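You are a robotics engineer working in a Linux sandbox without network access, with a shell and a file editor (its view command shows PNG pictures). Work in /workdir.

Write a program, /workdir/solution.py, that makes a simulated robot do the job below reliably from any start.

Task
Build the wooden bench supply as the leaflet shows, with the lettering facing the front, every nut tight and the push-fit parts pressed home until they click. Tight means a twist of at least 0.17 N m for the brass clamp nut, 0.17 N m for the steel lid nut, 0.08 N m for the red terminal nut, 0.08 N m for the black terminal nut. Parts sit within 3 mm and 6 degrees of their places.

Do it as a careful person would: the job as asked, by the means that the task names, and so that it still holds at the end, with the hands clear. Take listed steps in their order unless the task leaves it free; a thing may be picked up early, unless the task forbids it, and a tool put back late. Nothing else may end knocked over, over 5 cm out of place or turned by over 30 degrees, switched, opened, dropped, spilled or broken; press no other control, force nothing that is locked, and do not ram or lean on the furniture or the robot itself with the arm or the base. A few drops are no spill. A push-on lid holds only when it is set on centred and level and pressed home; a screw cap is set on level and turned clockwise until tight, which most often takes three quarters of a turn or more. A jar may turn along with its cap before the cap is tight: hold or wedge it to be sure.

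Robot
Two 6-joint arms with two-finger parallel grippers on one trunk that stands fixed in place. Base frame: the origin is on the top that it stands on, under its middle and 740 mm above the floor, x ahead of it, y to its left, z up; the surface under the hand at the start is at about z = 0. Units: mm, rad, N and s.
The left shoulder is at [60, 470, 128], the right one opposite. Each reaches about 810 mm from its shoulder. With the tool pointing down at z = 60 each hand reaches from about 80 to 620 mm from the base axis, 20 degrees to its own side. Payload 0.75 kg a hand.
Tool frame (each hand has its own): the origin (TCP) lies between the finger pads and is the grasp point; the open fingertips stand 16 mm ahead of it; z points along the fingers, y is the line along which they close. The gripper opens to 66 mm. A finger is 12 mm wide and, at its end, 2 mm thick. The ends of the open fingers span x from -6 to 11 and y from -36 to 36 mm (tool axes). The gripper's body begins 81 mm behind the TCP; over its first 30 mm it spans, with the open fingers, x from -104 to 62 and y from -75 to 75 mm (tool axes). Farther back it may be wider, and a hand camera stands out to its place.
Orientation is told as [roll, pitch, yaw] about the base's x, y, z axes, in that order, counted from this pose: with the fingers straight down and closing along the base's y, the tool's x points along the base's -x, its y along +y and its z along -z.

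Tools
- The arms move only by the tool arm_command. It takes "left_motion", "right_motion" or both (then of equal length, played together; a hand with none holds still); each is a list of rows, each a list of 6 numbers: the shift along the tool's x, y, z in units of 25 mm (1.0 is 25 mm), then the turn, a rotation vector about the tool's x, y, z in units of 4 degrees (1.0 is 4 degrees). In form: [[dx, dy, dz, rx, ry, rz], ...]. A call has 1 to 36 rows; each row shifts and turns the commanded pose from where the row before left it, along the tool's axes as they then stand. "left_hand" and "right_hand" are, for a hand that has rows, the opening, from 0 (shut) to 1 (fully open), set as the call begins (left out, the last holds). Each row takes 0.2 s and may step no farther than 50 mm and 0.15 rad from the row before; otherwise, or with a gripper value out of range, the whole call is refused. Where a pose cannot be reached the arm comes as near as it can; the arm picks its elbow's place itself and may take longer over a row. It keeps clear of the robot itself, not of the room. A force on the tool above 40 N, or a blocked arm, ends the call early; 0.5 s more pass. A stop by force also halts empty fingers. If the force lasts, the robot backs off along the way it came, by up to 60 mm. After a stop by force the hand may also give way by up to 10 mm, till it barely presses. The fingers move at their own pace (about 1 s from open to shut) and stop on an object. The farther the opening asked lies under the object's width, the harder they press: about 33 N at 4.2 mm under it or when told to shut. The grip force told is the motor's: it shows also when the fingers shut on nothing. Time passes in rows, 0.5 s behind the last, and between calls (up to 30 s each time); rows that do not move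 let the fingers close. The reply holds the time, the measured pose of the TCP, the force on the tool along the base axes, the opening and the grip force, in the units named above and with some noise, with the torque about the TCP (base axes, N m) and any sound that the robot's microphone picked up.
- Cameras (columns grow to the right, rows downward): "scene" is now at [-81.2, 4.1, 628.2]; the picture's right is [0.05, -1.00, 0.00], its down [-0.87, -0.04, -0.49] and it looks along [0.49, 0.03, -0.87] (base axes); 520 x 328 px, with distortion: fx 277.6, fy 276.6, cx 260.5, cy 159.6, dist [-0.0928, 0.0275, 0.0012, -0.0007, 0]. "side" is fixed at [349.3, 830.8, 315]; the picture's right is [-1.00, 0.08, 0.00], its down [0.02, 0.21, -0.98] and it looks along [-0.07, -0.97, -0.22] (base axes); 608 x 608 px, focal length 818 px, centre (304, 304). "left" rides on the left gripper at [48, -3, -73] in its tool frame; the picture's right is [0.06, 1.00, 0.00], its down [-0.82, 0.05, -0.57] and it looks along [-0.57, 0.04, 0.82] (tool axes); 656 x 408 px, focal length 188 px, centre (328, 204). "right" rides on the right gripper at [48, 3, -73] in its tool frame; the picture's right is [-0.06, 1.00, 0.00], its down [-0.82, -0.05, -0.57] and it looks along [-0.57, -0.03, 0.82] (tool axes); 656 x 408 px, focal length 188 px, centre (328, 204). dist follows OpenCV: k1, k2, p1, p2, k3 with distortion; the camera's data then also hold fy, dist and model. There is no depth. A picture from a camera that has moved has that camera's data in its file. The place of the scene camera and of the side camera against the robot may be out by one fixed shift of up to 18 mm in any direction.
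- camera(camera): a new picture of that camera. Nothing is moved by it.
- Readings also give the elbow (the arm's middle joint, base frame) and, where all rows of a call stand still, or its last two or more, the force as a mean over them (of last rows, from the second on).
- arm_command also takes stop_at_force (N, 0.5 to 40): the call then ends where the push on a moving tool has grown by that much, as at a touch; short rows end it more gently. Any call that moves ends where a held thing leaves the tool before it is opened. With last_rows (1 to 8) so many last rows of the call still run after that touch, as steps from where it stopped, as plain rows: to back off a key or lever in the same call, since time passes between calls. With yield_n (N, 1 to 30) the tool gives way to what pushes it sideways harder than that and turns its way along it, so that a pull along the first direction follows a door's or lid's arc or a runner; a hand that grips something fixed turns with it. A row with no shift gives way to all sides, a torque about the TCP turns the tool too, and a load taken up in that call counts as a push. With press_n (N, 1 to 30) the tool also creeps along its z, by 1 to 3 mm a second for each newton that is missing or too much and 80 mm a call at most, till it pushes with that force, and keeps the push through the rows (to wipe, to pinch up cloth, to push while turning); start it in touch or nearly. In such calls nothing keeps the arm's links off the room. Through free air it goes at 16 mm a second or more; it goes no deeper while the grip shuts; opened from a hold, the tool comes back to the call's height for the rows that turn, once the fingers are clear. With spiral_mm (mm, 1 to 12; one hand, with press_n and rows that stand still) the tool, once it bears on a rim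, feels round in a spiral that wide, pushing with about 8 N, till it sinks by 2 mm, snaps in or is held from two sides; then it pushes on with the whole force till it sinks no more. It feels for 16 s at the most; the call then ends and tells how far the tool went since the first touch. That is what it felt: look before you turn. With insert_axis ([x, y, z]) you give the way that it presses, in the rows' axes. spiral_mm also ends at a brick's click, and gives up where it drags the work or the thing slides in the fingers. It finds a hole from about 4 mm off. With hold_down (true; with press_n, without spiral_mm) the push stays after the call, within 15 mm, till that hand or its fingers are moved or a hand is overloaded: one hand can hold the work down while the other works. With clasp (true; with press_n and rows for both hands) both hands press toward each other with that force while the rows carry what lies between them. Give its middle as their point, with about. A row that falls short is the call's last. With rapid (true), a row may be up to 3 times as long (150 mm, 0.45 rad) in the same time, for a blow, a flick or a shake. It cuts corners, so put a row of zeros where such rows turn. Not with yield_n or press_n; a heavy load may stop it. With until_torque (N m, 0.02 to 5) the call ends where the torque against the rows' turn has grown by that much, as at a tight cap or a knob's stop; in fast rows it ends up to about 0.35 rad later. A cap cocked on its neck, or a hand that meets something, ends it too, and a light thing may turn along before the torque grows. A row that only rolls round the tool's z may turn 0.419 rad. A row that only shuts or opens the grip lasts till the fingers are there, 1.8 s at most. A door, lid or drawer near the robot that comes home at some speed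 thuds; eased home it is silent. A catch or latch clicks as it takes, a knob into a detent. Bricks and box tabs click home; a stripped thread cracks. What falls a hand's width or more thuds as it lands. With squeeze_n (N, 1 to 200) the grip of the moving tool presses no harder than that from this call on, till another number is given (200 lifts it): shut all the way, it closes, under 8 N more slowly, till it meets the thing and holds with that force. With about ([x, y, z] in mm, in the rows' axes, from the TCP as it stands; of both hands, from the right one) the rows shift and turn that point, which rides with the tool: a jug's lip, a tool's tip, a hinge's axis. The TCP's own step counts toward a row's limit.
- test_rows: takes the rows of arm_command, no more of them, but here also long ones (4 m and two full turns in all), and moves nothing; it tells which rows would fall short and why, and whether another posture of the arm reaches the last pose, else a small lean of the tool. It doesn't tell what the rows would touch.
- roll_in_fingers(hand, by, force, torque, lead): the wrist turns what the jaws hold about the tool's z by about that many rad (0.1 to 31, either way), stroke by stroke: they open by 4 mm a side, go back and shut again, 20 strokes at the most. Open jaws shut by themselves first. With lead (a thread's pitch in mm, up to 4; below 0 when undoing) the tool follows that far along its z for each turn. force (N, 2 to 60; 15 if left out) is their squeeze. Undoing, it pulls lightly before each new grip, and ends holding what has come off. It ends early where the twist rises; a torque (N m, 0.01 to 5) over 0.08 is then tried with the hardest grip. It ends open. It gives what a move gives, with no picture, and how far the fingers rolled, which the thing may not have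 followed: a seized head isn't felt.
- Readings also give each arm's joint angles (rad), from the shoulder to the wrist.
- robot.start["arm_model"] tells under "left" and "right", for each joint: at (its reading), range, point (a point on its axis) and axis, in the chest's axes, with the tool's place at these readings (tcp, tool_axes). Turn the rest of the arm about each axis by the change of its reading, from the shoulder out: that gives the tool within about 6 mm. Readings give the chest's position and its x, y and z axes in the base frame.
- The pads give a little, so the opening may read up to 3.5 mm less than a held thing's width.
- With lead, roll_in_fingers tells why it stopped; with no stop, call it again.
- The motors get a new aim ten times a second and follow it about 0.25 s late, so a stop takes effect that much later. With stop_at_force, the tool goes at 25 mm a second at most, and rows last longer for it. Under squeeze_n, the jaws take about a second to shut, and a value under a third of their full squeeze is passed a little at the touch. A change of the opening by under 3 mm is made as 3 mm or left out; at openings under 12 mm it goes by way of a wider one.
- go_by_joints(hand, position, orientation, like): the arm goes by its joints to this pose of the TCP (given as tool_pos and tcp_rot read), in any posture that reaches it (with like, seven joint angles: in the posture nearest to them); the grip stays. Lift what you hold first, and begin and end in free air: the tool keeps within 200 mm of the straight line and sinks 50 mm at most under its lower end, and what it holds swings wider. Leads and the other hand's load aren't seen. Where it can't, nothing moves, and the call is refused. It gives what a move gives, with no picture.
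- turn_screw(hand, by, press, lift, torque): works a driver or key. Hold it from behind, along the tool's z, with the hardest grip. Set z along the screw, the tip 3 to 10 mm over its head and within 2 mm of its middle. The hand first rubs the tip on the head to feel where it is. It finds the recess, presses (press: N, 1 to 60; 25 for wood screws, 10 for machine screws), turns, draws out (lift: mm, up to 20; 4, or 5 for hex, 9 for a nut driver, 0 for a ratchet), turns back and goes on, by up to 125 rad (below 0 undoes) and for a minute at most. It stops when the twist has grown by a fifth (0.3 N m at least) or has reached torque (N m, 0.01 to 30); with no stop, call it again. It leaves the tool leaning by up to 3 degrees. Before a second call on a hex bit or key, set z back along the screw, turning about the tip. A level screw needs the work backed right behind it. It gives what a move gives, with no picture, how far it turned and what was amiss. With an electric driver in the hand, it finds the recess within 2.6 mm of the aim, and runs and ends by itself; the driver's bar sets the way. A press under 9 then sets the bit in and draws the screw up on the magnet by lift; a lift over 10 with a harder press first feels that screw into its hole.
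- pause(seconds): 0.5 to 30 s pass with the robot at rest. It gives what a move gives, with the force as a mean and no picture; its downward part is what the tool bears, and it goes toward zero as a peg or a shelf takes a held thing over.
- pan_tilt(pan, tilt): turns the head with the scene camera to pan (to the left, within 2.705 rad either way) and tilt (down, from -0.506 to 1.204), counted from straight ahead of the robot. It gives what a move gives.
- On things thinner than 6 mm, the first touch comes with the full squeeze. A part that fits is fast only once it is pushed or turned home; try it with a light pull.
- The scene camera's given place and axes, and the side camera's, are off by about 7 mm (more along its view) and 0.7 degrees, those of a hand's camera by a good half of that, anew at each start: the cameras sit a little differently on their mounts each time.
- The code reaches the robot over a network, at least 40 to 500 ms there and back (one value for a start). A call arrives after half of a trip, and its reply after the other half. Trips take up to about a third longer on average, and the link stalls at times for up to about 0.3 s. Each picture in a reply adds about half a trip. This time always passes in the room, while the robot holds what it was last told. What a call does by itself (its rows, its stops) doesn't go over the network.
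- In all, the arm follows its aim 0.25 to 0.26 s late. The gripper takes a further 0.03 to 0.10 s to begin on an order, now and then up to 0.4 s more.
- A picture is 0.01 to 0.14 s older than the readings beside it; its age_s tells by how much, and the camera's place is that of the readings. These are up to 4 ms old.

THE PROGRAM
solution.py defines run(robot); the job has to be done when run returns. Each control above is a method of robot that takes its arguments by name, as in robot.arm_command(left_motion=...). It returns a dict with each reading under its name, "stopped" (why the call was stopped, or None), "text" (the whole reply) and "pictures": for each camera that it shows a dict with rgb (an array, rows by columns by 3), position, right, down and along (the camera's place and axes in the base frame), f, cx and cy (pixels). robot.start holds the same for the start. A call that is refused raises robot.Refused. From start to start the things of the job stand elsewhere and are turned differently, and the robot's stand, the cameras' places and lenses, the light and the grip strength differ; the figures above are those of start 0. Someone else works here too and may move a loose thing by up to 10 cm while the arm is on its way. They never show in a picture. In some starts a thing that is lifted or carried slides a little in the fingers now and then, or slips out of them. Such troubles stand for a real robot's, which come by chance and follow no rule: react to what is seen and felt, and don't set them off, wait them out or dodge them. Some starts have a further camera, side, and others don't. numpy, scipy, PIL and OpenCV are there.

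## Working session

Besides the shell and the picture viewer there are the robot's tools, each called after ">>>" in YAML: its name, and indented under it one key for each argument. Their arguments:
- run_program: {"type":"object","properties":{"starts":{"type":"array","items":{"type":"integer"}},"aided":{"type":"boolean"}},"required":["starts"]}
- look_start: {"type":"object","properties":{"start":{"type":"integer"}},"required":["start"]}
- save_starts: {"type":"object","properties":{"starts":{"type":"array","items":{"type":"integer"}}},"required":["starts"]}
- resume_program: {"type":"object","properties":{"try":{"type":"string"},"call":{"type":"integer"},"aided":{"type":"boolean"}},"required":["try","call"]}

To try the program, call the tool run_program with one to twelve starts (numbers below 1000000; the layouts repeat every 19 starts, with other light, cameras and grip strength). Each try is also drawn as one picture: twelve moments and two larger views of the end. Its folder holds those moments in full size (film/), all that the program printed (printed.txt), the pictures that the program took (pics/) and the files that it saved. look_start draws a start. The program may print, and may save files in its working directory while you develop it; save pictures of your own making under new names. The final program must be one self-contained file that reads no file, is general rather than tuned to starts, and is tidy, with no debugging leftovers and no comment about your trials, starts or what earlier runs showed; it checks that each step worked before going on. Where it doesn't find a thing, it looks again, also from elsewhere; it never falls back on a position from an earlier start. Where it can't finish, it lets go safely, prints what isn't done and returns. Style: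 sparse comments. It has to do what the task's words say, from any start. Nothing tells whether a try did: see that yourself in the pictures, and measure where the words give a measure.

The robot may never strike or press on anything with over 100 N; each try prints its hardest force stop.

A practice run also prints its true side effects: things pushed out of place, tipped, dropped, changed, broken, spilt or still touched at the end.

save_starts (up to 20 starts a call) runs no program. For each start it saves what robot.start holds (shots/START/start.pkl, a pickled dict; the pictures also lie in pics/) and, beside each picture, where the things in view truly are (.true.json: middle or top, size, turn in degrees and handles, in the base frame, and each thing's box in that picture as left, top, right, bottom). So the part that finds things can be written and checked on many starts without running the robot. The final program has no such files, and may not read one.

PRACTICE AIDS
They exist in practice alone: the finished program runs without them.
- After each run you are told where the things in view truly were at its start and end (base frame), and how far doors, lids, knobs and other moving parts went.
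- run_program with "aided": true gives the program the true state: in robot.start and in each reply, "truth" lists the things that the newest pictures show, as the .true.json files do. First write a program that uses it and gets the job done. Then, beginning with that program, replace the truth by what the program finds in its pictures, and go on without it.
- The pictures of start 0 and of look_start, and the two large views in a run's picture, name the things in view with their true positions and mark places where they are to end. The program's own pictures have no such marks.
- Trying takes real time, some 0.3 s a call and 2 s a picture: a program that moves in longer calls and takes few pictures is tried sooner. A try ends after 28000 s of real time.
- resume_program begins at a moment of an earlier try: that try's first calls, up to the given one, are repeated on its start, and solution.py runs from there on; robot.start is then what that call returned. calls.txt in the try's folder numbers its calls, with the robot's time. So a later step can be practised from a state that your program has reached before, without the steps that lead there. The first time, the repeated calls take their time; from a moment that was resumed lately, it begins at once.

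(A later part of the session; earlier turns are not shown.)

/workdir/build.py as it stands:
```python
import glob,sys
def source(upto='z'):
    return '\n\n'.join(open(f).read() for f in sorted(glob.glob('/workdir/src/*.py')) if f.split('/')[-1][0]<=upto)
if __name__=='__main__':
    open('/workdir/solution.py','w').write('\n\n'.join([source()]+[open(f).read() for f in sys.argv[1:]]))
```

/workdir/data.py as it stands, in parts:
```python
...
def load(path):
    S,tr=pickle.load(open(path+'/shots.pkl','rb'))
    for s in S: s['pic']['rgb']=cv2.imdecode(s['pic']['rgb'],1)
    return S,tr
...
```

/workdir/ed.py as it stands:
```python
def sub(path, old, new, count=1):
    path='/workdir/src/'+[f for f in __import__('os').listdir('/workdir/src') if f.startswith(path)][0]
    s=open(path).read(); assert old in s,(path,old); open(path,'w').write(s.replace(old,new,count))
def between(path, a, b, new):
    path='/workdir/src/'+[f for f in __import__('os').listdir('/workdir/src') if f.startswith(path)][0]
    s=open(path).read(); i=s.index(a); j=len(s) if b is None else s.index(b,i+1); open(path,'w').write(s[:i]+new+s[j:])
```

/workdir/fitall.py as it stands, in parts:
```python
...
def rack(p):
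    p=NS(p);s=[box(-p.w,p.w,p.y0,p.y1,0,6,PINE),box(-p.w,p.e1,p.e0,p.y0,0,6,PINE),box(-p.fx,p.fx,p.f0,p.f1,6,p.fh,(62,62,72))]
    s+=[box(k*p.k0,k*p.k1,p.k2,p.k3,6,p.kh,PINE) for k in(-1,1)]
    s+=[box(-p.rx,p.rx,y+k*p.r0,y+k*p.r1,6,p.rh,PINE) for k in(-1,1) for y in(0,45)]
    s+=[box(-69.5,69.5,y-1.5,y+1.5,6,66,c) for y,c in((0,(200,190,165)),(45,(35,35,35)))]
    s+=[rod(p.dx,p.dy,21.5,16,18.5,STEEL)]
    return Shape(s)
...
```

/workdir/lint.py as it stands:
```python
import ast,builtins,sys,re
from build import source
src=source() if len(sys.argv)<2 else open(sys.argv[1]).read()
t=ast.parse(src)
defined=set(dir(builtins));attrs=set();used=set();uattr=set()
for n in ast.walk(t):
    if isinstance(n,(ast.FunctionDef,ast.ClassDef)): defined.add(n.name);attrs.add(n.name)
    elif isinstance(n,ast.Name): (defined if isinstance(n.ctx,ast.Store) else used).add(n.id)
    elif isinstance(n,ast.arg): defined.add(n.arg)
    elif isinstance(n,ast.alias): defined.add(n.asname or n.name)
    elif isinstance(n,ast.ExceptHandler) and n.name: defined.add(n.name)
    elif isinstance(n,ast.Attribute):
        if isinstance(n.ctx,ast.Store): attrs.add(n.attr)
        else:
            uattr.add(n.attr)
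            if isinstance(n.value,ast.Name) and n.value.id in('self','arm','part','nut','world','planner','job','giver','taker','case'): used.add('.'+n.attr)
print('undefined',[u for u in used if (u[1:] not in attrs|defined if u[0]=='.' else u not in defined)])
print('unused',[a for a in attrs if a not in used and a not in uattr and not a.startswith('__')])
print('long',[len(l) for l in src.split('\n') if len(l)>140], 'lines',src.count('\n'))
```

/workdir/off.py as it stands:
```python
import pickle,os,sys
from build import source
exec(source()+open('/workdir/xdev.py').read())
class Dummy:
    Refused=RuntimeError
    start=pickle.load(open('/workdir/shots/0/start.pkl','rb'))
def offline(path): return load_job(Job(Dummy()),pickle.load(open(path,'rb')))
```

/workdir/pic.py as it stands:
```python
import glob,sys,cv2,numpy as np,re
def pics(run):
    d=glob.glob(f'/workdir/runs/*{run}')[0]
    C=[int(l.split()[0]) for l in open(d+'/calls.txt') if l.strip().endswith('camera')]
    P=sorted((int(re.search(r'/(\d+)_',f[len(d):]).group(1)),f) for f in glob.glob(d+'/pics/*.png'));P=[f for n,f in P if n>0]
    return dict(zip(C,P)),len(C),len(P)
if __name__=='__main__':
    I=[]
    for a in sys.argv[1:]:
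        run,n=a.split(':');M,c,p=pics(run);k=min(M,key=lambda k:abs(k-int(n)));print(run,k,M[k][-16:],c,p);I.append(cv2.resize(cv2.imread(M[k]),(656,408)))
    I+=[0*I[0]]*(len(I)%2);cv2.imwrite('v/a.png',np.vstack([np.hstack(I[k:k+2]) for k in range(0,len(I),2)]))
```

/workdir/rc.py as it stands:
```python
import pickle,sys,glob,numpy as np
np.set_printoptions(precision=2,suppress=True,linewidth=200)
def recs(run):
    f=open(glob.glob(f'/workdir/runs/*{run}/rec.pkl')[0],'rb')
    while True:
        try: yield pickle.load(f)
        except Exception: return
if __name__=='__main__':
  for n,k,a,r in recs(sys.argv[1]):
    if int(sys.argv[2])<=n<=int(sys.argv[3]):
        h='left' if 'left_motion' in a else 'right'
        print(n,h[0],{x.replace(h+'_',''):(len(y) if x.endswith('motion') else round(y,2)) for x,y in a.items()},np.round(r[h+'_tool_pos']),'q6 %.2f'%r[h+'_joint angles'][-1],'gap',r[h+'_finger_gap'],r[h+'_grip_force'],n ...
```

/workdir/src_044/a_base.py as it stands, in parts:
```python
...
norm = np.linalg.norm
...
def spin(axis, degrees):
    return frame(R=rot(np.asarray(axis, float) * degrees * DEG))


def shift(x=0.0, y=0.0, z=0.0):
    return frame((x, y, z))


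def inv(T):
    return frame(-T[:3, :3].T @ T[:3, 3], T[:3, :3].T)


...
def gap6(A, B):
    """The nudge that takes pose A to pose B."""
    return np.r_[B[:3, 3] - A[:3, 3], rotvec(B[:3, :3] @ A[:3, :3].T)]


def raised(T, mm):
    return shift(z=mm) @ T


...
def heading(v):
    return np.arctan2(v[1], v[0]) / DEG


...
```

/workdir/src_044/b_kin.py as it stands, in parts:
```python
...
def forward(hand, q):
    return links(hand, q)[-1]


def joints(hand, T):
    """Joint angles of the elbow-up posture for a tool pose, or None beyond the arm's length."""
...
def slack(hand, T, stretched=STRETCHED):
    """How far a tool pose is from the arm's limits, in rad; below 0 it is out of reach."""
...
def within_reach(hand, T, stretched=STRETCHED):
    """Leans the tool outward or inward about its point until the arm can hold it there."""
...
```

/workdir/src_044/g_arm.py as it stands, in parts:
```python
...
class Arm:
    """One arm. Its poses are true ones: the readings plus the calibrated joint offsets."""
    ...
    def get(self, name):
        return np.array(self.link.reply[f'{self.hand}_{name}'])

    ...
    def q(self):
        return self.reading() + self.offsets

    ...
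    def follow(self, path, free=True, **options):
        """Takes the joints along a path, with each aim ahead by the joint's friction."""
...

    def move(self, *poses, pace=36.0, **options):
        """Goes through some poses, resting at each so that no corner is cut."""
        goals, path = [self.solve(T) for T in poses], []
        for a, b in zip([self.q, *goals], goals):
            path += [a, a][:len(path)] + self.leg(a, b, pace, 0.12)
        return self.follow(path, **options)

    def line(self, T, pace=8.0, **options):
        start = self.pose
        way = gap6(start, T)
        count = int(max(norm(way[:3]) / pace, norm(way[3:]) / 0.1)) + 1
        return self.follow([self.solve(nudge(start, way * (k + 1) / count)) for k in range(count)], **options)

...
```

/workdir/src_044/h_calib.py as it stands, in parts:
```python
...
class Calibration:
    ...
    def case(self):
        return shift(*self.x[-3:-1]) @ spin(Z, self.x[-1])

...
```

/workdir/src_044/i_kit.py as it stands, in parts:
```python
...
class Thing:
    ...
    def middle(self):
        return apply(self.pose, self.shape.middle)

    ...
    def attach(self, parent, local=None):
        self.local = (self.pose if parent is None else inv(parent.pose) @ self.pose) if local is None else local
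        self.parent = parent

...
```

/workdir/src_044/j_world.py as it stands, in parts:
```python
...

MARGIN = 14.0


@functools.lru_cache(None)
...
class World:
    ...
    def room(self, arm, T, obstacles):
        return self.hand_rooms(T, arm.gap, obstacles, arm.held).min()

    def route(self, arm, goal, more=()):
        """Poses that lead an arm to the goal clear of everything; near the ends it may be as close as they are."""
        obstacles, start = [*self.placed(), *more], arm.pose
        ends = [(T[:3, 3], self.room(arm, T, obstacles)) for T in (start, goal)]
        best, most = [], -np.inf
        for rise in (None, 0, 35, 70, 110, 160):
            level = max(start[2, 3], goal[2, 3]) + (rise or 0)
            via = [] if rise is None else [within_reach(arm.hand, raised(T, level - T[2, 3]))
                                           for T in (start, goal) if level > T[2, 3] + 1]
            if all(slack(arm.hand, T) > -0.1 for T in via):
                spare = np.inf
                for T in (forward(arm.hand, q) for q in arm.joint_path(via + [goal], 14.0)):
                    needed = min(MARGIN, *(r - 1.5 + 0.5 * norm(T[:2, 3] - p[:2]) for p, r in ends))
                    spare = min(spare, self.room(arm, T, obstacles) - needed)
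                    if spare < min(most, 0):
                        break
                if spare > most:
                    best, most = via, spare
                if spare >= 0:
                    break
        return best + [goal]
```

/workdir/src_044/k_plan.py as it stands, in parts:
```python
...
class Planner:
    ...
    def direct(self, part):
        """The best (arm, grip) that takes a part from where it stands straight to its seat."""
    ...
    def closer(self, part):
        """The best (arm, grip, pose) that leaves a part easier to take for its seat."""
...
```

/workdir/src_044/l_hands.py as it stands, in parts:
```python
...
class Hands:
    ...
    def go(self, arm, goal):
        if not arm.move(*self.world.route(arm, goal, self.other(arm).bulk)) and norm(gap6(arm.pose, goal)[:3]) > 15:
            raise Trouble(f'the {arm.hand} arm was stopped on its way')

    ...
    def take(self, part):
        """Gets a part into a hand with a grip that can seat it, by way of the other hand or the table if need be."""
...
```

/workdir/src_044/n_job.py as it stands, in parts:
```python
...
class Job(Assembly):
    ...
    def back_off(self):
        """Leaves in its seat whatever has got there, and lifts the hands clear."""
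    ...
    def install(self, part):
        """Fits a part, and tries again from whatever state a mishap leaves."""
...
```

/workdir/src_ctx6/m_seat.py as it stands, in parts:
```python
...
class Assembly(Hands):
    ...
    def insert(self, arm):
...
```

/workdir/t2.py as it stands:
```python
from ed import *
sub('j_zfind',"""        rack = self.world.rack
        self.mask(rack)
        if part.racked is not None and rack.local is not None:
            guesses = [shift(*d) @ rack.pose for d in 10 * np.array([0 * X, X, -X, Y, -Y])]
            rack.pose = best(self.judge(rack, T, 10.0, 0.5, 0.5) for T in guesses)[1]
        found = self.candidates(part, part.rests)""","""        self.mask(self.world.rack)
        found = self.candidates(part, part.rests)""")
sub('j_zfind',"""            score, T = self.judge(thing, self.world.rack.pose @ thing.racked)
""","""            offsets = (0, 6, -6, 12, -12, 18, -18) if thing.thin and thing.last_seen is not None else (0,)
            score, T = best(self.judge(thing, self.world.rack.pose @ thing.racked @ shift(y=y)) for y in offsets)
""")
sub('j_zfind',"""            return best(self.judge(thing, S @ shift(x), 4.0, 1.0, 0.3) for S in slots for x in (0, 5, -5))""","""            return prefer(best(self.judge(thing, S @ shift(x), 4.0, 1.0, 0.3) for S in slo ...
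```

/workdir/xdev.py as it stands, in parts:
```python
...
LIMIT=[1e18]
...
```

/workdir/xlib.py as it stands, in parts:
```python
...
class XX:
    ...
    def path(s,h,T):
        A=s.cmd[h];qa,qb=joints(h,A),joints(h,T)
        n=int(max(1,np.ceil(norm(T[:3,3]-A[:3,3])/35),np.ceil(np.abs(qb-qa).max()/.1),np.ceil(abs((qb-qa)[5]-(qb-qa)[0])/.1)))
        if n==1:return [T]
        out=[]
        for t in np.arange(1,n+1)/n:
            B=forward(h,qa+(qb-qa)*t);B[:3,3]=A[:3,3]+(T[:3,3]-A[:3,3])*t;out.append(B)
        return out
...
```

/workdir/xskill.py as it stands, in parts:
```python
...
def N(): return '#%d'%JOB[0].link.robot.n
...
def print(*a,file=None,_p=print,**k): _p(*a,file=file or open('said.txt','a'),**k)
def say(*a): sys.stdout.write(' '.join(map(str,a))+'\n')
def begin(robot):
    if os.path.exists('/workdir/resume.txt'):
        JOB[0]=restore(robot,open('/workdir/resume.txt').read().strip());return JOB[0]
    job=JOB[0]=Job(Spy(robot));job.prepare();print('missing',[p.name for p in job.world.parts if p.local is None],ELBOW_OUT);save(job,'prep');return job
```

View /workdir/v/a.png

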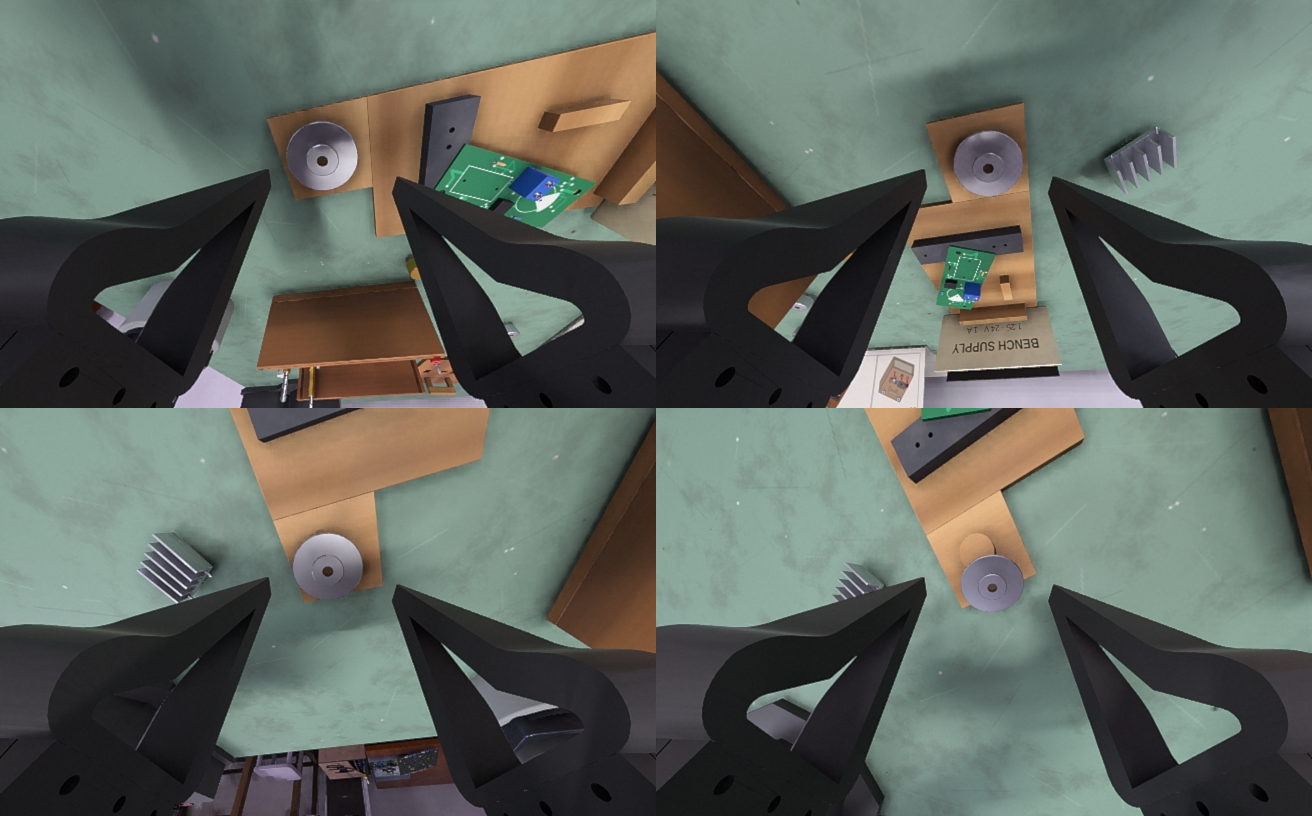

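```bash
cd /workdir; for r in runs/04[0123]_start*; do grep -m1 -A6 "measure disc" $r/notes.txt | grep -E "measure disc|hold" | head -2 | sed 's/  */ /g; s/\[ /[/g' | tr '\n' ' ' | cut -c1-150; echo $r | cut -c6-; done | head -50; cat > t.py <<'E'
from pic import *
M=pics('044_start217')[0];print(list(M)[:80])
E
python3 t.py
```

```text
#155 measure disc True 0.64 [0.3 -0.4 -1.1 0.3 -0.7 0. ] #163 hold 0.52 [-1.9 0.1 0.2 -0.1 0.2 0. ] 40.7 
040_start123
#164 measure disc True 0.63 [0.4 0.1 0.1 1.2 0.1 0. ] #177 hold 0.51 [0.5 -0.3 -0.4 0.1 0.4 -0. ] 40.7 
040_start124
#232 measure disc True 0.56 [-0.2 -0.1 0.6 -1.3 0.3 0. ] #246 hold 0.38 [-6.3 0.1 0.6 -0.4 3.9 0. ] 40.9 
040_start125
#191 measure disc True 0.65 [-0.6 0.2 -1.5 1.9 -2.6 0. ] #200 hold 0.64 [-0.4 -0.2 -0.6 0.2 0.4 -0. ] 42.5 
040_start126
#171 measure disc True 0.62 [0.3 -0. -0.1 0.8 -0.3 0. ] #198 measure disc True 0.65 [0.2 -0.3 0.8 -0.3 -1.4 0. ] 
040_start128
#154 measure disc True 0.73 [-0.3 -0.1 -0.9 0.4 -1.4 0. ] #168 hold 0.67 [-2. 0.2 -1.7 -0.1 2. 0. ] 40.7 
040_start129
#154 measure disc True 0.62 [-1.2 -0.4 -0. -1.5 0.6 -0. ] #166 hold 0.66 [-0.9 -0.4 -0.7 0.1 1.4 -0.1] 41.0 
040_start130
#312 measure disc True 0.67 [0.5 -0.2 0.8 1.1 -1.4 -0. ] #323 hold 0.63 [3.1 -0.3 -1.1 0.2 1. -0. ] 40.6 
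040_start131
#221 measure disc False -0.23 [0. 0. 0. 0. 0. 0.] 
040_start132
#180 measure disc True 0.75 [-0.5 -0.5 -0.6 -0.9 -0.7 -0. ] #188 hold 0.69 [0.6 0.4 -1. -0.1 1.9 0.1] 42.2 
040_start136
#200 measure disc True 0.69 [0.8 -0.4 -0.7 -0.3 -0.9 -0. ] #208 hold 0.68 [0.4 -0.3 -0.1 -0.1 0. -0. ] 41.1 
040_start138
#210 measure disc True 0.61 [-0.6 -0.6 0.6 0.4 1.8 0. ] #218 hold 0.64 [2.8 -0.5 1.1 0.2 0.1 0.1] 40.8 
040_start139
#147 measure disc True 0.73 [-0.2 0.2 -0.7 1.4 -0.7 -0. ] #155 hold 0.66 [-0.6 -0.3 -0.5 0.1 1.1 -0. ] 40.9 
041_start152
#174 measure disc True 0.66 [-0.8 -0.1 -0.4 -1.3 0. 0. ] #185 hold 0.57 [-0.4 0.1 -0.9 -0.2 0.8 -0. ] 41.9 
041_start154
#184 measure disc True 0.68 [-0.6 0.1 -0.5 -0.8 -0.7 0. ] #192 hold 0.59 [1.7 -0.6 -0.7 0.5 0.3 -0.1] 40.7 
041_start155
#180 measure disc True 0.73 [0.2 0.3 0.3 2.4 -1.9 0. ] #191 hold 0.56 [-2.1 -0.3 0.5 1. 0.5 -0.4] 40.7 
041_start156
#146 measure disc True 0.66 [-0.4 -0.3 -0.1 -1.4 2.4 -0. ] #154 hold 0.65 [-1.7 0.6 -0.9 -0.3 1.5 0.1] 41.0 
041_start157
#147 measure disc True 0.72 [-0.2 0. 0.4 0.6 0.7 -0. ] #159 hold 0.57 [-3.2 0.2 0.2 -0.1 -0.1 0. ] 40.9 
041_start159
#141 measure disc True 0.65 [0.3 -0.1 -0.5 0.4 -0.2 0. ] #153 hold 0.52 [-1.3 -0.1 0.4 -0.2 0.3 0. ] 40.9 
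041_start161
#189 measure disc True 0.72 [0.5 0.1 0.5 2.4 -0.6 -0. ] #201 hold 0.58 [-1.3 -0.6 0.9 0.1 -1.1 -0.2] 40.8 
041_start162
#142 measure disc True 0.74 [0.2 -0.1 0.2 1.2 -1.6 0. ] #150 hold 0.70 [0.4 -0.2 0.4 0.4 -0.4 -0.1] 42.9 
041_start163
#193 measure disc True 0.67 [0.1 0. -1.1 0.4 -2.2 0. ] #236 measure disc True 0.64 [-0.3 -0.3 -0.2 1.2 -1.6 -0. ] 
041_start164
#174 measure disc True 0.60 [-0. -0. -0.4 1.6 0.4 -0. ] #182 hold 0.68 [-1.5 0.8 -0.2 -0.2 0.4 0.1] 41.0 
041_start166
#190 measure disc True 0.71 [-0. -0. -0.5 -0.1 0.5 0. ] #203 hold 0.65 [2.2 -0.2 -1.1 0. 1. -0.1] 40.9 
041_start167
#181 measure disc True 0.58 [-0.3 -0.5 -0.1 2.4 -0.2 0. ] #195 hold 0.44 [-0.8 -0.6 -0.3 0. 0.1 -0.1] 41.1 
042_start173
[2, 4, 6, 8, 10, 12, 14, 16, 18, 20, 22, 24, 26, 28, 31, 33, 35, 37, 39, 41, 43, 45, 47, 49, 51, 53, 57, 59, 61, 63, 65, 67, 69, 71, 73, 75, 79, 81, 83, 85, 87, 89, 91, 93, 95, 97, 100, 102, 114, 116, 118, 125, 137, 139, 142, 144, 155, 157, 161, 163, 177, 179, 195, 197, 212, 214, 231, 233, 236, 238, 253, 255, 271, 273, 291, 293, 296, 298, 300, 302]
```

```bash
cd /workdir; cat > t.py <<'E'
from off import *
j=offline('runs/043_start190/ck_done10.pkl');W=j.world;p=W.parts[11];P=j.planner
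print(W.case.pose[:2,3],p.pose[:3,3].round(),heading(p.pose[:3,0]))
W.case.pose=shift(282,-2)@spin(Z,-94)
p.pose=shift(154,-74)@spin(Z,-158)@p.rests[0]
for t in W.parts:
    if not t.done and t.local is not None: print(t.name,t.middle.round(),end=' ')
print()
class A:
    hand='right';gap=20
    joint_path,leg,solve=Arm.joint_path,Arm.leg,Arm.solve
    pose=property(lambda s:forward(s.hand,s.q))
for k in range(3):
    if P.direct(p)[1]: print('direct');break
    c,(arm,g,Q)=P.closer(p);a=A();a.hand=arm.hand;a.gap=g.width;T0=raised(p.pose@g.pose,25);a.q=joints(a.hand,T0);a.held=p;P0=p.pose;p.attach(arm,inv(g.pose))
    goal=within_reach(a.hand,raised(Q@g.pose,30));R=W.route(a,goal);path=[forward(a.hand,q) for q in a.joint_path(R,14.)]
    print(arm.hand,round(c,1),P0[:2,3].round(),'->',Q[:2,3].round(),'via',len(R)-1,a.q.round(2),joints(a.hand,goal).round(2))
    print('   stand room',[round(W.room(a,T,[(W.stand.shape,np.eye(4))])) for T in path[::2]],[T[:3,3].round().tolist() for T in path[::5]])
    p.attach(None,Q)
E
python3 t.py
```

```text
[279.4  -0. ] [154. -71.   7.] -158.0706587451789
outlet [154. -74.   8.] voltmeter [ 367. -352.   13.] switch [ 276. -320.    7.] red nut [ 180. -175.   10.] black nut [ 111. -291.    8.] knob [ 152. -362.    8.] 
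right 5.1 [153. -72.] -> [  88. -180.] via 0 [1.3 0.2 1.9 0.2 0.8 0.8] [ 1.3 -0.   2.2  0.2  1.  -0.2]
   stand room [18, 18, 18, 18, 18] [[149.0, -87.0, 48.0], [113.0, -143.0, 52.0]]
right 3.2 [  88. -180.] -> [130. 180.] via 2 [ 1.9  0.2  2.2 -0.6  1.2 -0.7] [ 1.4  0.7  1.2  0.2  0.5 -0.2]
   stand room [18, 18, 18, 18, 18, 18, 18, 18, 18, 16, -16, -27, -27, -23, 6, -2, 15, 18, 18, 18, 18, 18, 18, 18, 18, 18, 18] [[73.0, -174.0, 54.0], [72.0, -164.0, 117.0], [72.0, -168.0, 181.0], [67.0, -153.0, 214.0], [57.0, -89.0, 204.0], [55.0, -22.0, 199.0], [65.0, 45.0, 199.0], [87.0, 108.0, 205.0], [122.0, 164.0, 216.0], [130.0, 182.0, 165.0], [130.0, 180.0, 98.0]]
direct
```

```bash
cd /workdir; grep -n "\.move(" src/*.py; cp t.py t2.py; cat > t.py <<'E'
from ed import *
between('g_',"    def move(self, *poses","    def line(self",'''    def move(self, *poses):
        """Goes through some poses, resting at each so that no corner is cut; turns back if the way is refused."""
        goals, path = [self.solve(T) for T in poses], []
        for a, b in zip([self.q, *goals], goals):
            path += [a, a][:len(path)] + self.leg(a, b, 36.0, 0.12)
        if self.follow(path) or norm(gap6(self.pose, poses[-1])[:3]) < 15:
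            return True
        self.follow(path[np.argmin(norm(path - self.q, axis=1))::-1])
        return False

''')
sub('l_'," and norm(gap6(arm.pose, goal)[:3]) > 15:",":")
sub('j_w',"""        for rise in (None, 0, 35, 70, 110, 160):
""","""        for rise, ahead in ROUTES:
""")
sub('j_w',"""            if all(slack(arm.hand, T) > -0.1 for T in via):
""","""            if ahead and all(slack(arm.hand, T) > -0.1 for T in via):
                halfway = forward(arm.hand, np.mean([joints(arm.hand, T) for T in via], 0))
                via.insert(1, within_reach(arm.hand, shift(ahead) @ halfway))
            if all(slack(arm.hand, T) > -0.1 for T in via):
""")
sub('j_w',"MARGIN = 14.0\n","MARGIN = 14.0\nROUTES = [(None, 0), (0, 0), (35, 0), (70, 0), (110, 0), (160, 0), (70, 80), (110, 80), (70, 150), (130, 150)]\n")
sub('j_w','''"""Poses that lead an arm to the goal clear of everything; near the ends it may be as close as they are."""''','''"""Poses that lead an arm to the goal, over things or ahead of the post; near the ends it may be as close as they are."""''')
E
python3 t.py; python3 build.py; python3 lint.py; python3 t2.py | tail -4; cat > e12.py <<'E'
def run(robot):
    job=begin(robot);W=job.world;c=W.case.pose;LIMIT[0]=time.time()+700
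    try:
        if heading(c[:3,0])>0:
            p=W.parts[1];say('disc',p.pose[:3,3].round(1),'rack',W.rack.pose[:3,3].round(1),'case',c[:3,3].round(1))
            for k in range(2):
                try: job.take(p);say('taken');break
                except Trouble as e: say(N(),e,p.pose[:3,3].round(1));job.back_off()
        elif c[1,3]>-20:
            a=job.take(W.parts[11]);say('taken',N())
        else: job.install(W.parts[6])
    except Exception: say(traceback.format_exc()[-600:])
E
python3 build.py xdev.py xskill.py e12.py
```

```text
src/h_calib.py:90:        arm.move(home(arm.hand))
src/h_calib.py:107:                    arm.move(T)
src/h_calib.py:110:            arm.move(home(arm.hand))
src/l_hands.py:23:        if not arm.move(*self.world.route(arm, goal, self.other(arm).bulk)) and norm(gap6(arm.pose, goal)[:3]) > 15:
undefined []
unused ['run']
long [] lines 2577
   stand room [18, 18, 18, 18, 18] [[149.0, -87.0, 48.0], [113.0, -143.0, 52.0]]
right 3.2 [  88. -180.] -> [130. 180.] via 3 [ 1.9  0.2  2.2 -0.6  1.2 -0.7] [ 1.4  0.7  1.2  0.2  0.5 -0.2]
   stand room [18, 18, 18, 18, 18, 18, 18, 18, 18, -3, -1, 9, 17, 18, 18, 18, 18, 18, 18, 18, 18, 18, 18, 18, 18, 18, 18, 18, 18] [[73.0, -175.0, 55.0], [72.0, -168.0, 121.0], [73.0, -178.0, 189.0], [86.0, -134.0, 178.0], [109.0, -89.0, 170.0], [145.0, -45.0, 166.0], [194.0, -5.0, 165.0], [188.0, 53.0, 169.0], [163.0, 112.0, 176.0], [136.0, 164.0, 186.0], [130.0, 179.0, 136.0], [130.0, 176.0, 71.0]]
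direct
```

```bash
cd /workdir; cat > t.py <<'E'
from ed import *
sub('j_w',"""            if ahead and all(slack(arm.hand, T) > -0.1 for T in via):
                halfway = forward(arm.hand, np.mean([joints(arm.hand, T) for T in via], 0))
                via.insert(1, within_reach(arm.hand, shift(ahead) @ halfway))
""","""            via[1:1] = [within_reach(arm.hand, shift(ahead - T[0, 3]) @ T) for T in via if ahead and T[0, 3] < ahead]
""")
sub('j_w',"(70, 80), (110, 80), (70, 150), (130, 150)]","(70, 170), (110, 170), (70, 240), (130, 240)]")
E
python3 t.py; python3 build.py; python3 lint.py; python3 t2.py | tail -3; python3 build.py xdev.py xskill.py e12.py
```

```text
undefined []
unused ['run']
long [] lines 2575
right 3.2 [  88. -180.] -> [130. 180.] via 4 [ 1.9  0.2  2.2 -0.6  1.2 -0.7] [ 1.4  0.7  1.2  0.2  0.5 -0.2]
   stand room [18, 18, 18, 18, 18, 18, 18, 18, 18, 18, 18, 18, 18, 15, 18, 18, 18, 18, 18, 18, 18, 18, 18, 18, 18, 18, 18, 18] [[73.0, -175.0, 54.0], [73.0, -171.0, 118.0], [87.0, -176.0, 168.0], [156.0, -176.0, 168.0], [158.0, -125.0, 161.0], [148.0, -57.0, 154.0], [144.0, 12.0, 152.0], [147.0, 80.0, 155.0], [159.0, 141.0, 162.0], [143.0, 174.0, 168.0], [130.0, 178.0, 113.0]]
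direct
```

>>> run_program:
  starts: [217,209,214]
  aided: true

```text
start 217: the program ran to its end; ended at 190 s after 111 calls; force stops 0; side effects: ws disc is still touched; picture: runs/045_start217/film.png
truly, at the start (base frame, mm): plywood supply case middle [190.0, -74.0, 46.0], turned 90.0 degrees; ring transformer middle [109.0, 58.0, 15.0], turned -107.0 degrees; steel clamp disc middle [203.0, 164.0, 18.0], turned -89.0 degrees; green regulator board middle [325.0, 120.0, 24.0], turned 155.0 degrees; cream front panel middle [413.0, 141.0, 36.0], turned -89.0 degrees; black back panel middle [458.0, 142.0, 36.0], turned -89.0 degrees; plywood supply lid middle [372.0, -378.0, 17.0], turned 164.0 degrees; brass clamp nut middle [276.0, 33.0, 8.0], turned -116.0 degrees; blue smoothing capacitor middle [551.0, 118.0, 11.0], turned 32.0 degrees; finned heat sink middle [218.0, 265.0, 9.0], turned 122.0 degrees; steel lid nut middle [346.0, -92.0, 8.0], turned 100.0 degrees; steel lid nut middle [427.0, -154.0, 8.0], turned 115.0 degrees; black panel voltmeter middle [231.0, -440.0, 12.0], turned 20.0 degrees; red rocker switch middle [253.0, -232.0, 8.0], turned 82.0 degrees; blue charging outlet middle [106.0, -325.0, 8.0], turned -74.0 degrees; white voltage knob middle [34.0, -273.0, 9.0], turned -63.0 degrees
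truly, at the end (base frame, mm): plywood supply case middle [190.0, -74.0, 46.0], turned 90.0 degrees; ring transformer middle [109.0, 58.0, 15.0], turned -107.0 degrees; steel clamp disc middle [201.0, 167.0, 41.0], turned -89.0 degrees; green regulator board middle [325.0, 120.0, 24.0], turned 155.0 degrees; cream front panel middle [413.0, 141.0, 36.0], turned -89.0 degrees; black back panel middle [458.0, 142.0, 36.0], turned -89.0 degrees; plywood supply lid middle [372.0, -378.0, 17.0], turned 164.0 degrees; brass clamp nut middle [276.0, 33.0, 8.0], turned -116.0 degrees; blue smoothing capacitor middle [551.0, 118.0, 11.0], turned 32.0 degrees; finned heat sink middle [218.0, 265.0, 9.0], turned 122.0 degrees; steel lid nut middle [346.0, -92.0, 8.0], turned 100.0 degrees; steel lid nut middle [427.0, -154.0, 8.0], turned 115.0 degrees; black panel voltmeter middle [231.0, -440.0, 12.0], turned 20.0 degrees; red rocker switch middle [253.0, -232.0, 8.0], turned 82.0 degrees; blue charging outlet middle [106.0, -325.0, 8.0], turned -74.0 degrees; white voltage knob middle [34.0, -273.0, 9.0], turned -63.0 degrees
disc [205.1 160.7  17.8] rack [414.1 139.    0.4] case [192.9 -77.1   0. ]
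taken

start 209: the program ran to its end; ended at 234 s after 135 calls; force stops 0; side effects: ws usb is still touched; picture: runs/045_start209/film.png
truly, at the start (base frame, mm): plywood supply case middle [278.0, -5.0, 46.0], turned -94.0 degrees; ring transformer middle [138.0, 317.0, 15.0], turned -79.0 degrees; steel clamp disc middle [223.0, 221.0, 18.0], turned -90.0 degrees; green regulator board middle [450.0, 2.0, 17.0], turned 12.0 degrees; cream front panel middle [433.0, 194.0, 36.0], turned -90.0 degrees; black back panel middle [478.0, 194.0, 36.0], turned -90.0 degrees; plywood supply lid middle [360.0, -185.0, 17.0], turned -91.0 degrees; brass clamp nut middle [314.0, 103.0, 8.0], turned -92.0 degrees; blue smoothing capacitor middle [403.0, 278.0, 11.0], turned 75.0 degrees; finned heat sink middle [302.0, 275.0, 9.0], turned -49.0 degrees; steel lid nut middle [459.0, 71.0, 8.0], turned -81.0 degrees; steel lid nut middle [416.0, -30.0, 8.0], turned -125.0 degrees; black panel voltmeter middle [363.0, -355.0, 12.0], turned -114.0 degrees; red rocker switch middle [273.0, -322.0, 8.0], turned 151.0 degrees; blue charging outlet middle [154.0, -74.0, 8.0], turned -158.0 degrees; white voltage knob middle [150.0, -363.0, 9.0], turned 122.0 degrees
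truly, at the end (base frame, mm): plywood supply case middle [278.0, -5.0, 46.0], turned -94.0 degrees; ring transformer middle [138.0, 317.0, 15.0], turned -79.0 degrees; steel clamp disc middle [223.0, 221.0, 18.0], turned -90.0 degrees; green regulator board middle [450.0, 2.0, 17.0], turned 12.0 degrees; cream front panel middle [433.0, 194.0, 36.0], turned -90.0 degrees; black back panel middle [478.0, 194.0, 36.0], turned -90.0 degrees; plywood supply lid middle [360.0, -185.0, 17.0], turned -91.0 degrees; brass clamp nut middle [314.0, 103.0, 8.0], turned -92.0 degrees; blue smoothing capacitor middle [403.0, 278.0, 11.0], turned 75.0 degrees; finned heat sink middle [302.0, 275.0, 9.0], turned -49.0 degrees; steel lid nut middle [459.0, 71.0, 8.0], turned -81.0 degrees; steel lid nut middle [416.0, -30.0, 8.0], turned -125.0 degrees; black panel voltmeter middle [363.0, -355.0, 12.0], turned -114.0 degrees; red rocker switch middle [273.0, -322.0, 8.0], turned 151.0 degrees; blue charging outlet middle [88.0, -184.0, 33.0], turned 90.0 degrees; white voltage knob middle [150.0, -363.0, 9.0], turned 122.0 degrees
taken #135

start 214: the program ran to its end; ended at 354 s after 163 calls; force stops 0; side effects: none; picture: runs/045_start214/film.png
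truly, at the start (base frame, mm): plywood supply case middle [266.0, -36.0, 46.0], turned -88.0 degrees; ring transformer middle [121.0, 315.0, 15.0], turned -114.0 degrees; steel clamp disc middle [235.0, 213.0, 18.0], turned -91.0 degrees; green regulator board middle [125.0, 198.0, 8.0], turned -2.0 degrees; cream front panel middle [445.0, 181.0, 36.0], turned -91.0 degrees; black back panel middle [490.0, 180.0, 36.0], turned -91.0 degrees; plywood supply lid middle [396.0, -236.0, 17.0], turned -91.0 degrees; brass clamp nut middle [345.0, 82.0, 8.0], turned -170.0 degrees; blue smoothing capacitor middle [483.0, -25.0, 11.0], turned -45.0 degrees; finned heat sink middle [387.0, 287.0, 9.0], turned 76.0 degrees; steel lid nut middle [458.0, 61.0, 8.0], turned 24.0 degrees; steel lid nut middle [434.0, -91.0, 8.0], turned 120.0 degrees; black panel voltmeter middle [160.0, -356.0, 12.0], turned 1.0 degrees; red rocker switch middle [132.0, -79.0, 8.0], turned -154.0 degrees; blue charging outlet middle [256.0, -358.0, 8.0], turned 1.0 degrees; white voltage knob middle [426.0, 15.0, 9.0], turned -159.0 degrees
truly, at the end (base frame, mm): plywood supply case middle [265.0, -34.0, 46.0], turned -88.0 degrees; ring transformer middle [121.0, 315.0, 15.0], turned -114.0 degrees; steel clamp disc middle [235.0, 212.0, 18.0], turned -91.0 degrees; green regulator board middle [125.0, 198.0, 8.0], turned -2.0 degrees; cream front panel middle [446.0, 181.0, 36.0], turned -91.0 degrees; black back panel middle [344.0, -31.0, 42.0], turned -88.0 degrees; plywood supply lid middle [396.0, -236.0, 17.0], turned -91.0 degrees; brass clamp nut middle [345.0, 82.0, 8.0], turned -170.0 degrees; blue smoothing capacitor middle [483.0, -25.0, 11.0], turned -45.0 degrees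; finned heat sink middle [387.0, 287.0, 9.0], turned 76.0 degrees; steel lid nut middle [458.0, 61.0, 8.0], turned 24.0 degrees; steel lid nut middle [434.0, -91.0, 8.0], turned 120.0 degrees; black panel voltmeter middle [160.0, -356.0, 12.0], turned 1.0 degrees; red rocker switch middle [132.0, -79.0, 8.0], turned -154.0 degrees; blue charging outlet middle [256.0, -358.0, 8.0], turned 1.0 degrees; white voltage knob middle [426.0, 15.0, 9.0], turned -159.0 degrees
```

```bash
cd /workdir; ./nt.sh 045_start217 0 200; python3 rc.py 045_start217 99 111; ./nt.sh 045_start209 0 200 "dip\|close"; ./nt.sh 045_start214 95 125 ; sed -n 80,113p src/h_calib.py
```

```text
#103 measure disc True 0.69 [-0.5 1.3 -1.2 0.9 -0.3 0 ]
#111 hold 0.70 [0.1 -0.5 -0.3 0.1 0.5 -0.1] 41.5
#111 fetch disc left True lean 1 [-0.9 -0.5 -0.9 0.1 0.3 -0.1]
99 l {'motion': 1, 'hand': 1.0} [327. 424. 204.] q6 -0.13 gap 65.8 0.1 [1. 0. 0.] -0.03 
100 l {'motion': 11} [265. 152.  70.] q6 0.02 gap 65.8 0.1 [-3.  5. -1.] -0.02 
102 l {'motion': 3} [210. 157.  60.] q6 0.14 gap 65.8 0.1 [ 2. -6. -1.] -0.08 
104 l {'motion': 1, 'hand': 0.85} [210. 157.  60.] q6 0.14 gap 56.8 0.1 [ 3. -5. -0.] -0.04 
105 l {'motion': 5} [209. 162.  44.] q6 0.15 gap 56.8 0.1 [ 0. -1.  2.] 0.04 
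106 l {'motion': 3} [208. 162.  40.] q6 0.15 gap 56.8 0.0 [-1.  3.  0.] -0.04 
107 l {'motion': 2} [207. 159.  37.] q6 0.15 gap 56.8 0.1 [0. 0. 2.] -0.05 
108 l {'motion': 2} [207. 161.  31.] q6 0.15 gap 56.8 0.0 [-1.  1.  1.] 0.05 
109 l {'motion': 1, 'hand': 0.0} [207. 161.  32.] q6 0.16 gap 41.5 33.5 [ 1. -1.  5.] 0.02 
110 l {'motion': 7} [206. 164.  54.] q6 0.15 gap 41.5 32.7 [-0.  1. -4.] 0.0 
ck prep 99
#104 measure outlet True 0.55 [0.6 -0.5 2 0 0 0.2]
#113 hold 0.47 [-0.5 -0.1 -0.6 0 1.2 0.1] 22.8
#113 fetch outlet right True lean 40 [-0.6 -0.1 -1.3 0 1.5 0.1]
#115 hold 0.36 [0 0 0.1 0 -0.3 0 ] 22.8
#122 put_down done
#127 measure outlet True 0.53 [2.4 0.5 0.9 -0.1 -0.1 -0.3]
#135 hold 0.54 [-0.3 -0.1 0.4 0.1 -0.3 -0.1] 14.8
#135 fetch outlet right True lean 0 [-0.4 -0.1 -0.4 0.1 -0.1 -0.1]
#103 measure back panel True 0.62 [-0.3 1.2 0.8 0.6 -1.1 0.2]
#117 hold 0.41 [0 0 0 -0.7 0 0 ] 1.8
#117 fetch back panel left True lean 7 [-0.4 0 0.7 -0.7 0.3 0 ]
#119 hold 0.40 [0 -0.1 0 0.1 0 0 ] 1.8
#119 track case 0.60 n486 [0.6 0.2 0.2 -0.1 0.1 0 ]
#121 hold 0.42 [0 0.2 0 -0.2 0 0 ] 1.8
#121 track case 0.49 n943 [-0.2 0.2 -0.1 -0.6 -0.2 0 ]
#124 hold 0.60 [0 0.5 0.3 -0.6 -0.8 0 ] 1.8
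#124 presented [-1.8 5.6 74.8 0.3 -0.2 0.6] true -1 5 74 yaw 0 tilt 1 h60
        return all(good.count(k) >= 6 for k in range(len(self.arms)))


def home(hand):
    return tool((325, -SIDE[hand] * 420, 205), SIDE[hand] * 20)


def calibrate(link, arms, shape):
    """Calibrates both arms; returns the case's pose and the views that were taken."""
    for arm in arms:
        arm.move(home(arm.hand))
        arm.gains = arm.gains * white_balance([arm.look()])
    for tilt in (1.0, 0.85, 1.15):
        link.call('pan_tilt', pan=0.0, tilt=tilt)
        scene = View(link.picture('scene'))
        scene.balance(white_balance([scene]))
        guesses = Mosaic([scene], 20, step=4.0).search(shape, np.eye(4), range(0, 360, 8), 4)
        fit = max((Fit(shape, [scene], T, belief(10, (1, 1, 5)), spans=(5, 3, 2), spacing=1.5) for _, T in guesses),
                  key=lambda f: f.score)
        if fit.score < 0.25:
            continue
        calibration, views = Calibration(arms, shape, fit.pose), []
        for arm in arms:
            calibration.see_fingers(arm)
            for place in CASE_VIEWS:
                T = eye_pose(arm.hand, apply(calibration.case, (0, 0, 30)), *place)
                if slack(arm.hand, T) > 0:
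                    arm.move(T)
                    views.append(arm.look())
                    calibration.see_case(views[-1])
            arm.move(home(arm.hand))
        if calibration.sound():
            return calibration.case, [view.arm.locate(view) for view in views]
    raise Trouble('the case was not found')
```

```bash
cd /workdir; cat > solution.py <<'E'
def show(r): print({k:r[k] for k in r if k.startswith('left') and 'elbow' not in k},[(t['centre'],t['tilt'],t['foot_top_z']) for t in r.get('truth',[]) if 'disc' in t['name']])
def run(robot):
    show(robot.start);robot.camera(camera='left')
    show(robot.arm_command(left_motion=[[0]*6],left_hand=0.0));show(robot.camera(camera='left'));show(robot.pause(seconds=1))
E
```

```text
(no output)
```

>>> resume_program:
  try: "044_start217"
  call: 169
  aided: true

```text
start 217: the program ran to its end; ended at 293 s after 4 calls; force stops 0; side effects: ws disc is still touched; picture: runs/046_start217/film.png
truly, at the start (base frame, mm): plywood supply case middle [190.0, -74.0, 46.0], turned 90.0 degrees; ring transformer middle [109.0, 58.0, 15.0], turned -107.0 degrees; steel clamp disc middle [203.0, 164.0, 18.0], turned -89.0 degrees; green regulator board middle [325.0, 120.0, 24.0], turned 155.0 degrees; cream front panel middle [413.0, 141.0, 36.0], turned -89.0 degrees; black back panel middle [458.0, 142.0, 36.0], turned -89.0 degrees; plywood supply lid middle [372.0, -378.0, 17.0], turned 164.0 degrees; brass clamp nut middle [276.0, 33.0, 8.0], turned -116.0 degrees; blue smoothing capacitor middle [551.0, 118.0, 11.0], turned 32.0 degrees; finned heat sink middle [218.0, 265.0, 9.0], turned 122.0 degrees; steel lid nut middle [346.0, -92.0, 8.0], turned 100.0 degrees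; steel lid nut middle [427.0, -154.0, 8.0], turned 115.0 degrees; black panel voltmeter middle [231.0, -440.0, 12.0], turned 20.0 degrees; red rocker switch middle [253.0, -232.0, 8.0], turned 82.0 degrees; blue charging outlet middle [106.0, -325.0, 8.0], turned -74.0 degrees; white voltage knob middle [34.0, -273.0, 9.0], turned -63.0 degrees
truly, at the end (base frame, mm): plywood supply case middle [192.0, -76.0, 46.0], turned 90.0 degrees; ring transformer middle [150.0, -76.0, 28.0], turned -123.0 degrees; steel clamp disc middle [208.0, 163.0, 27.0], turned -59.0 degrees; green regulator board middle [319.0, 118.0, 24.0], turned 157.0 degrees; cream front panel middle [406.0, 140.0, 36.0], turned -87.0 degrees; black back panel middle [451.0, 142.0, 36.0], turned -87.0 degrees; plywood supply lid middle [372.0, -378.0, 17.0], turned 164.0 degrees; brass clamp nut middle [276.0, 33.0, 8.0], turned -116.0 degrees; blue smoothing capacitor middle [551.0, 118.0, 11.0], turned 32.0 degrees; finned heat sink middle [218.0, 265.0, 9.0], turned 122.0 degrees; steel lid nut middle [346.0, -92.0, 8.0], turned 100.0 degrees; steel lid nut middle [427.0, -154.0, 8.0], turned 115.0 degrees; black panel voltmeter middle [231.0, -440.0, 12.0], turned 20.0 degrees; red rocker switch middle [253.0, -232.0, 8.0], turned 82.0 degrees; blue charging outlet middle [106.0, -325.0, 8.0], turned -74.0 degrees; white voltage knob middle [34.0, -273.0, 9.0], turned -63.0 degrees
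{'left_tool_pos': [207.3, 160.4, 33.5], 'left_tcp_rot': [0.054, -0.007, -1.047], 'left_ft_force': [3.4, -4.1, -1.0], 'left_wrist_torque': [0.03, 0.06, -0.01], 'left_finger_gap': 56.8, 'left_grip_force': 0.0, 'left_joint angles': [1.157, 0.152, 0.0, 2.072, -0.068, 0.918, 0.15], "left joints allow a turn about the tool's z of": [3.142, -2.793]} [([203.0, 164.0, 18.0], 0, [16.0, 20.0])]
{'left_tool_pos': [211.6, 159.9, 42.6], 'left_tcp_rot': [0.054, -0.031, -1.042], 'left_ft_force': [1.2, 2.2, 10.4], 'left_mean force': [1.4, -0.8, 4.47], 'left_wrist_torque': [0.13, 0.0, 0.03], 'left_finger_gap': 3.8, 'left_grip_force': 33.1, 'left_joint angles': [1.15, 0.127, 0.0, 2.072, -0.073, 0.92, 0.15], "left joints allow a turn about the tool's z of": [3.142, -2.793]} [([208.0, 163.0, 27.0], 90, [-3.0, 57.0])]
{} [([208.0, 163.0, 27.0], 90, [-3.0, 57.0])]
{'left_tool_pos': [211.5, 159.9, 42.6], 'left_tcp_rot': [0.054, -0.031, -1.042], 'left_ft_force': [1.2, 2.1, 10.3], 'left_mean force': [0.76, 1.71, 9.77], 'left_wrist_torque': [0.11, 0.0, 0.0], 'left_finger_gap': 3.8, 'left_grip_force': 33.2, 'left_joint angles': [1.15, 0.127, 0.0, 2.07, -0.072, 0.92, 0.15]} [([208.0, 163.0, 27.0], 90, [-3.0, 57.0])]
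```

```bash
cd /workdir; cat > t.py <<'E'
from pic import *
import json
for run,lo,hi in (('044_start214',560,830),('044_start219',800,1330)):
    M=pics(run)[0]
    for n,f in M.items():
        if lo<=n<=hi:
            c=json.load(open(f[:-4]+'.json'));print(n,f.split('_')[-1][0],*np.round(c['position']).astype(int),end='|')
    print('\n')
E
python3 t.py
```

```text
562 l 492 232 155|569 l 337 71 248|571 l 341 26 198|574 r 118 -73 207|582 l 345 75 250|584 l 335 27 198|587 r 113 -78 207|595 l 492 234 152|605 l 442 147 180|607 l 486 107 159|616 l 490 108 131|619 l 293 -14 206|621 l 346 26 190|624 r 122 -70 209|631 l 340 24 170|632 r 122 -71 206|639 l 341 25 131|640 r 123 -71 205|648 r 340 -72 207|650 r 300 -23 197|665 l 482 174 189|667 l 442 218 180|675 l 444 220 143|677 l 106 -26 213|679 l 187 2 202|682 r -16 -141 210|694 l 182 0 181|695 r -15 -141 207|703 l 182 0 142|704 r -15 -141 206|712 r 180 12 202|714 r 144 -31 196|729 r 382 -237 160|731 r 424 -282 143|744 r 426 -280 136|746 r 192 -77 234|748 r 211 -118 238|750 r 300 -74 224|757 r 298 -74 198|764 r 299 -77 218|766 r 250 -38 230|769 r 393 -60 143|771 r 396 -117 124|784 r 397 -120 119|786 r 367 -4 223|788 r 358 54 206|795 r 363 59 179|802 r 368 57 171|821 r 364 54 175|

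802 r 130 17 117|804 r 400 -48 212|806 r 403 17 204|816 r 405 16 183|827 r 410 20 168|837 r 407 14 173|839 r 407 14 170|842 r 408 15 171|848 r 402 11 182|859 r 302 -97 222|861 r 332 -55 204|878 r 364 -57 226|880 r 314 -17 210|886 r 241 52 228|888 r 244 -84 231|890 r 355 -84 228|892 r 344 47 212|894 r 304 -14 229|901 l 230 234 228|903 l 227 90 223|905 l 344 93 224|907 l 344 232 224|909 l 286 161 228|916 r 250 60 213|918 r 262 -71 229|920 r 373 -70 228|922 r 351 48 207|924 r 321 2 228|927 r 284 -68 220|929 r 323 -110 206|942 r 325 -79 230|948 r 258 58 222|950 r 259 -70 231|952 r 376 -74 229|954 r 356 55 211|956 r 320 -6 230|960 l 323 154 141|962 l 257 128 130|973 l 250 134 115|975 l 368 356 125|985 l 492 352 151|987 l 440 323 135|995 l 438 324 129|997 l 452 340 65|1007 l 424 299 137|1009 l 371 280 126|1021 l 368 281 117|1023 l 309 6 213|1025 l 355 -37 198|1034 l 354 -36 182|1069 l 358 -35 182|1092 l 355 -38 174|1106 l 366 -38 165|1115 l 366 -33 168|1130 l 366 -33 168|1148 l 366 -33 169|1167 l 346 60 173|1173 l 365 -31 169|1185 l 329 -32 168|1191 l 365 -31 170|1204 l 350 -35 171|1210 l 367 -32 174|1222 l 355 -36 166|1228 l 367 -30 167|1239 l 359 -38 167|1245 l 368 -32 167|1254 l 360 -36 168|1259 l 368 -32 166|1275 r 422 -177 135|1277 r 413 -236 126|1286 r 408 -236 118|1288 r 366 -137 220|1290 r 405 -94 200|1300 r 410 -94 178|1306 r 404 -70 172|1320 r 399 -70 173|
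```

```bash
cd /workdir; cat > t.py <<'E'
from pic import *
I=[]
for run,ns in (('044_start214',(562,574,587,595,624,640)),('044_start219',(839,848,861,880,894,942))):
    M=pics(run)[0]
    for n in ns: im=cv2.imread(M[n])[:,100:556];cv2.putText(im,f'{run[-3:]} #{n}',(5,20),0,.6,(255,255,255),2);I.append(cv2.resize(im,(400,358)))
cv2.imwrite('v/a.png',np.vstack([np.hstack(I[k:k+3]) for k in range(0,12,3)]))
E
python3 t.py
```

```text
(no output)
```

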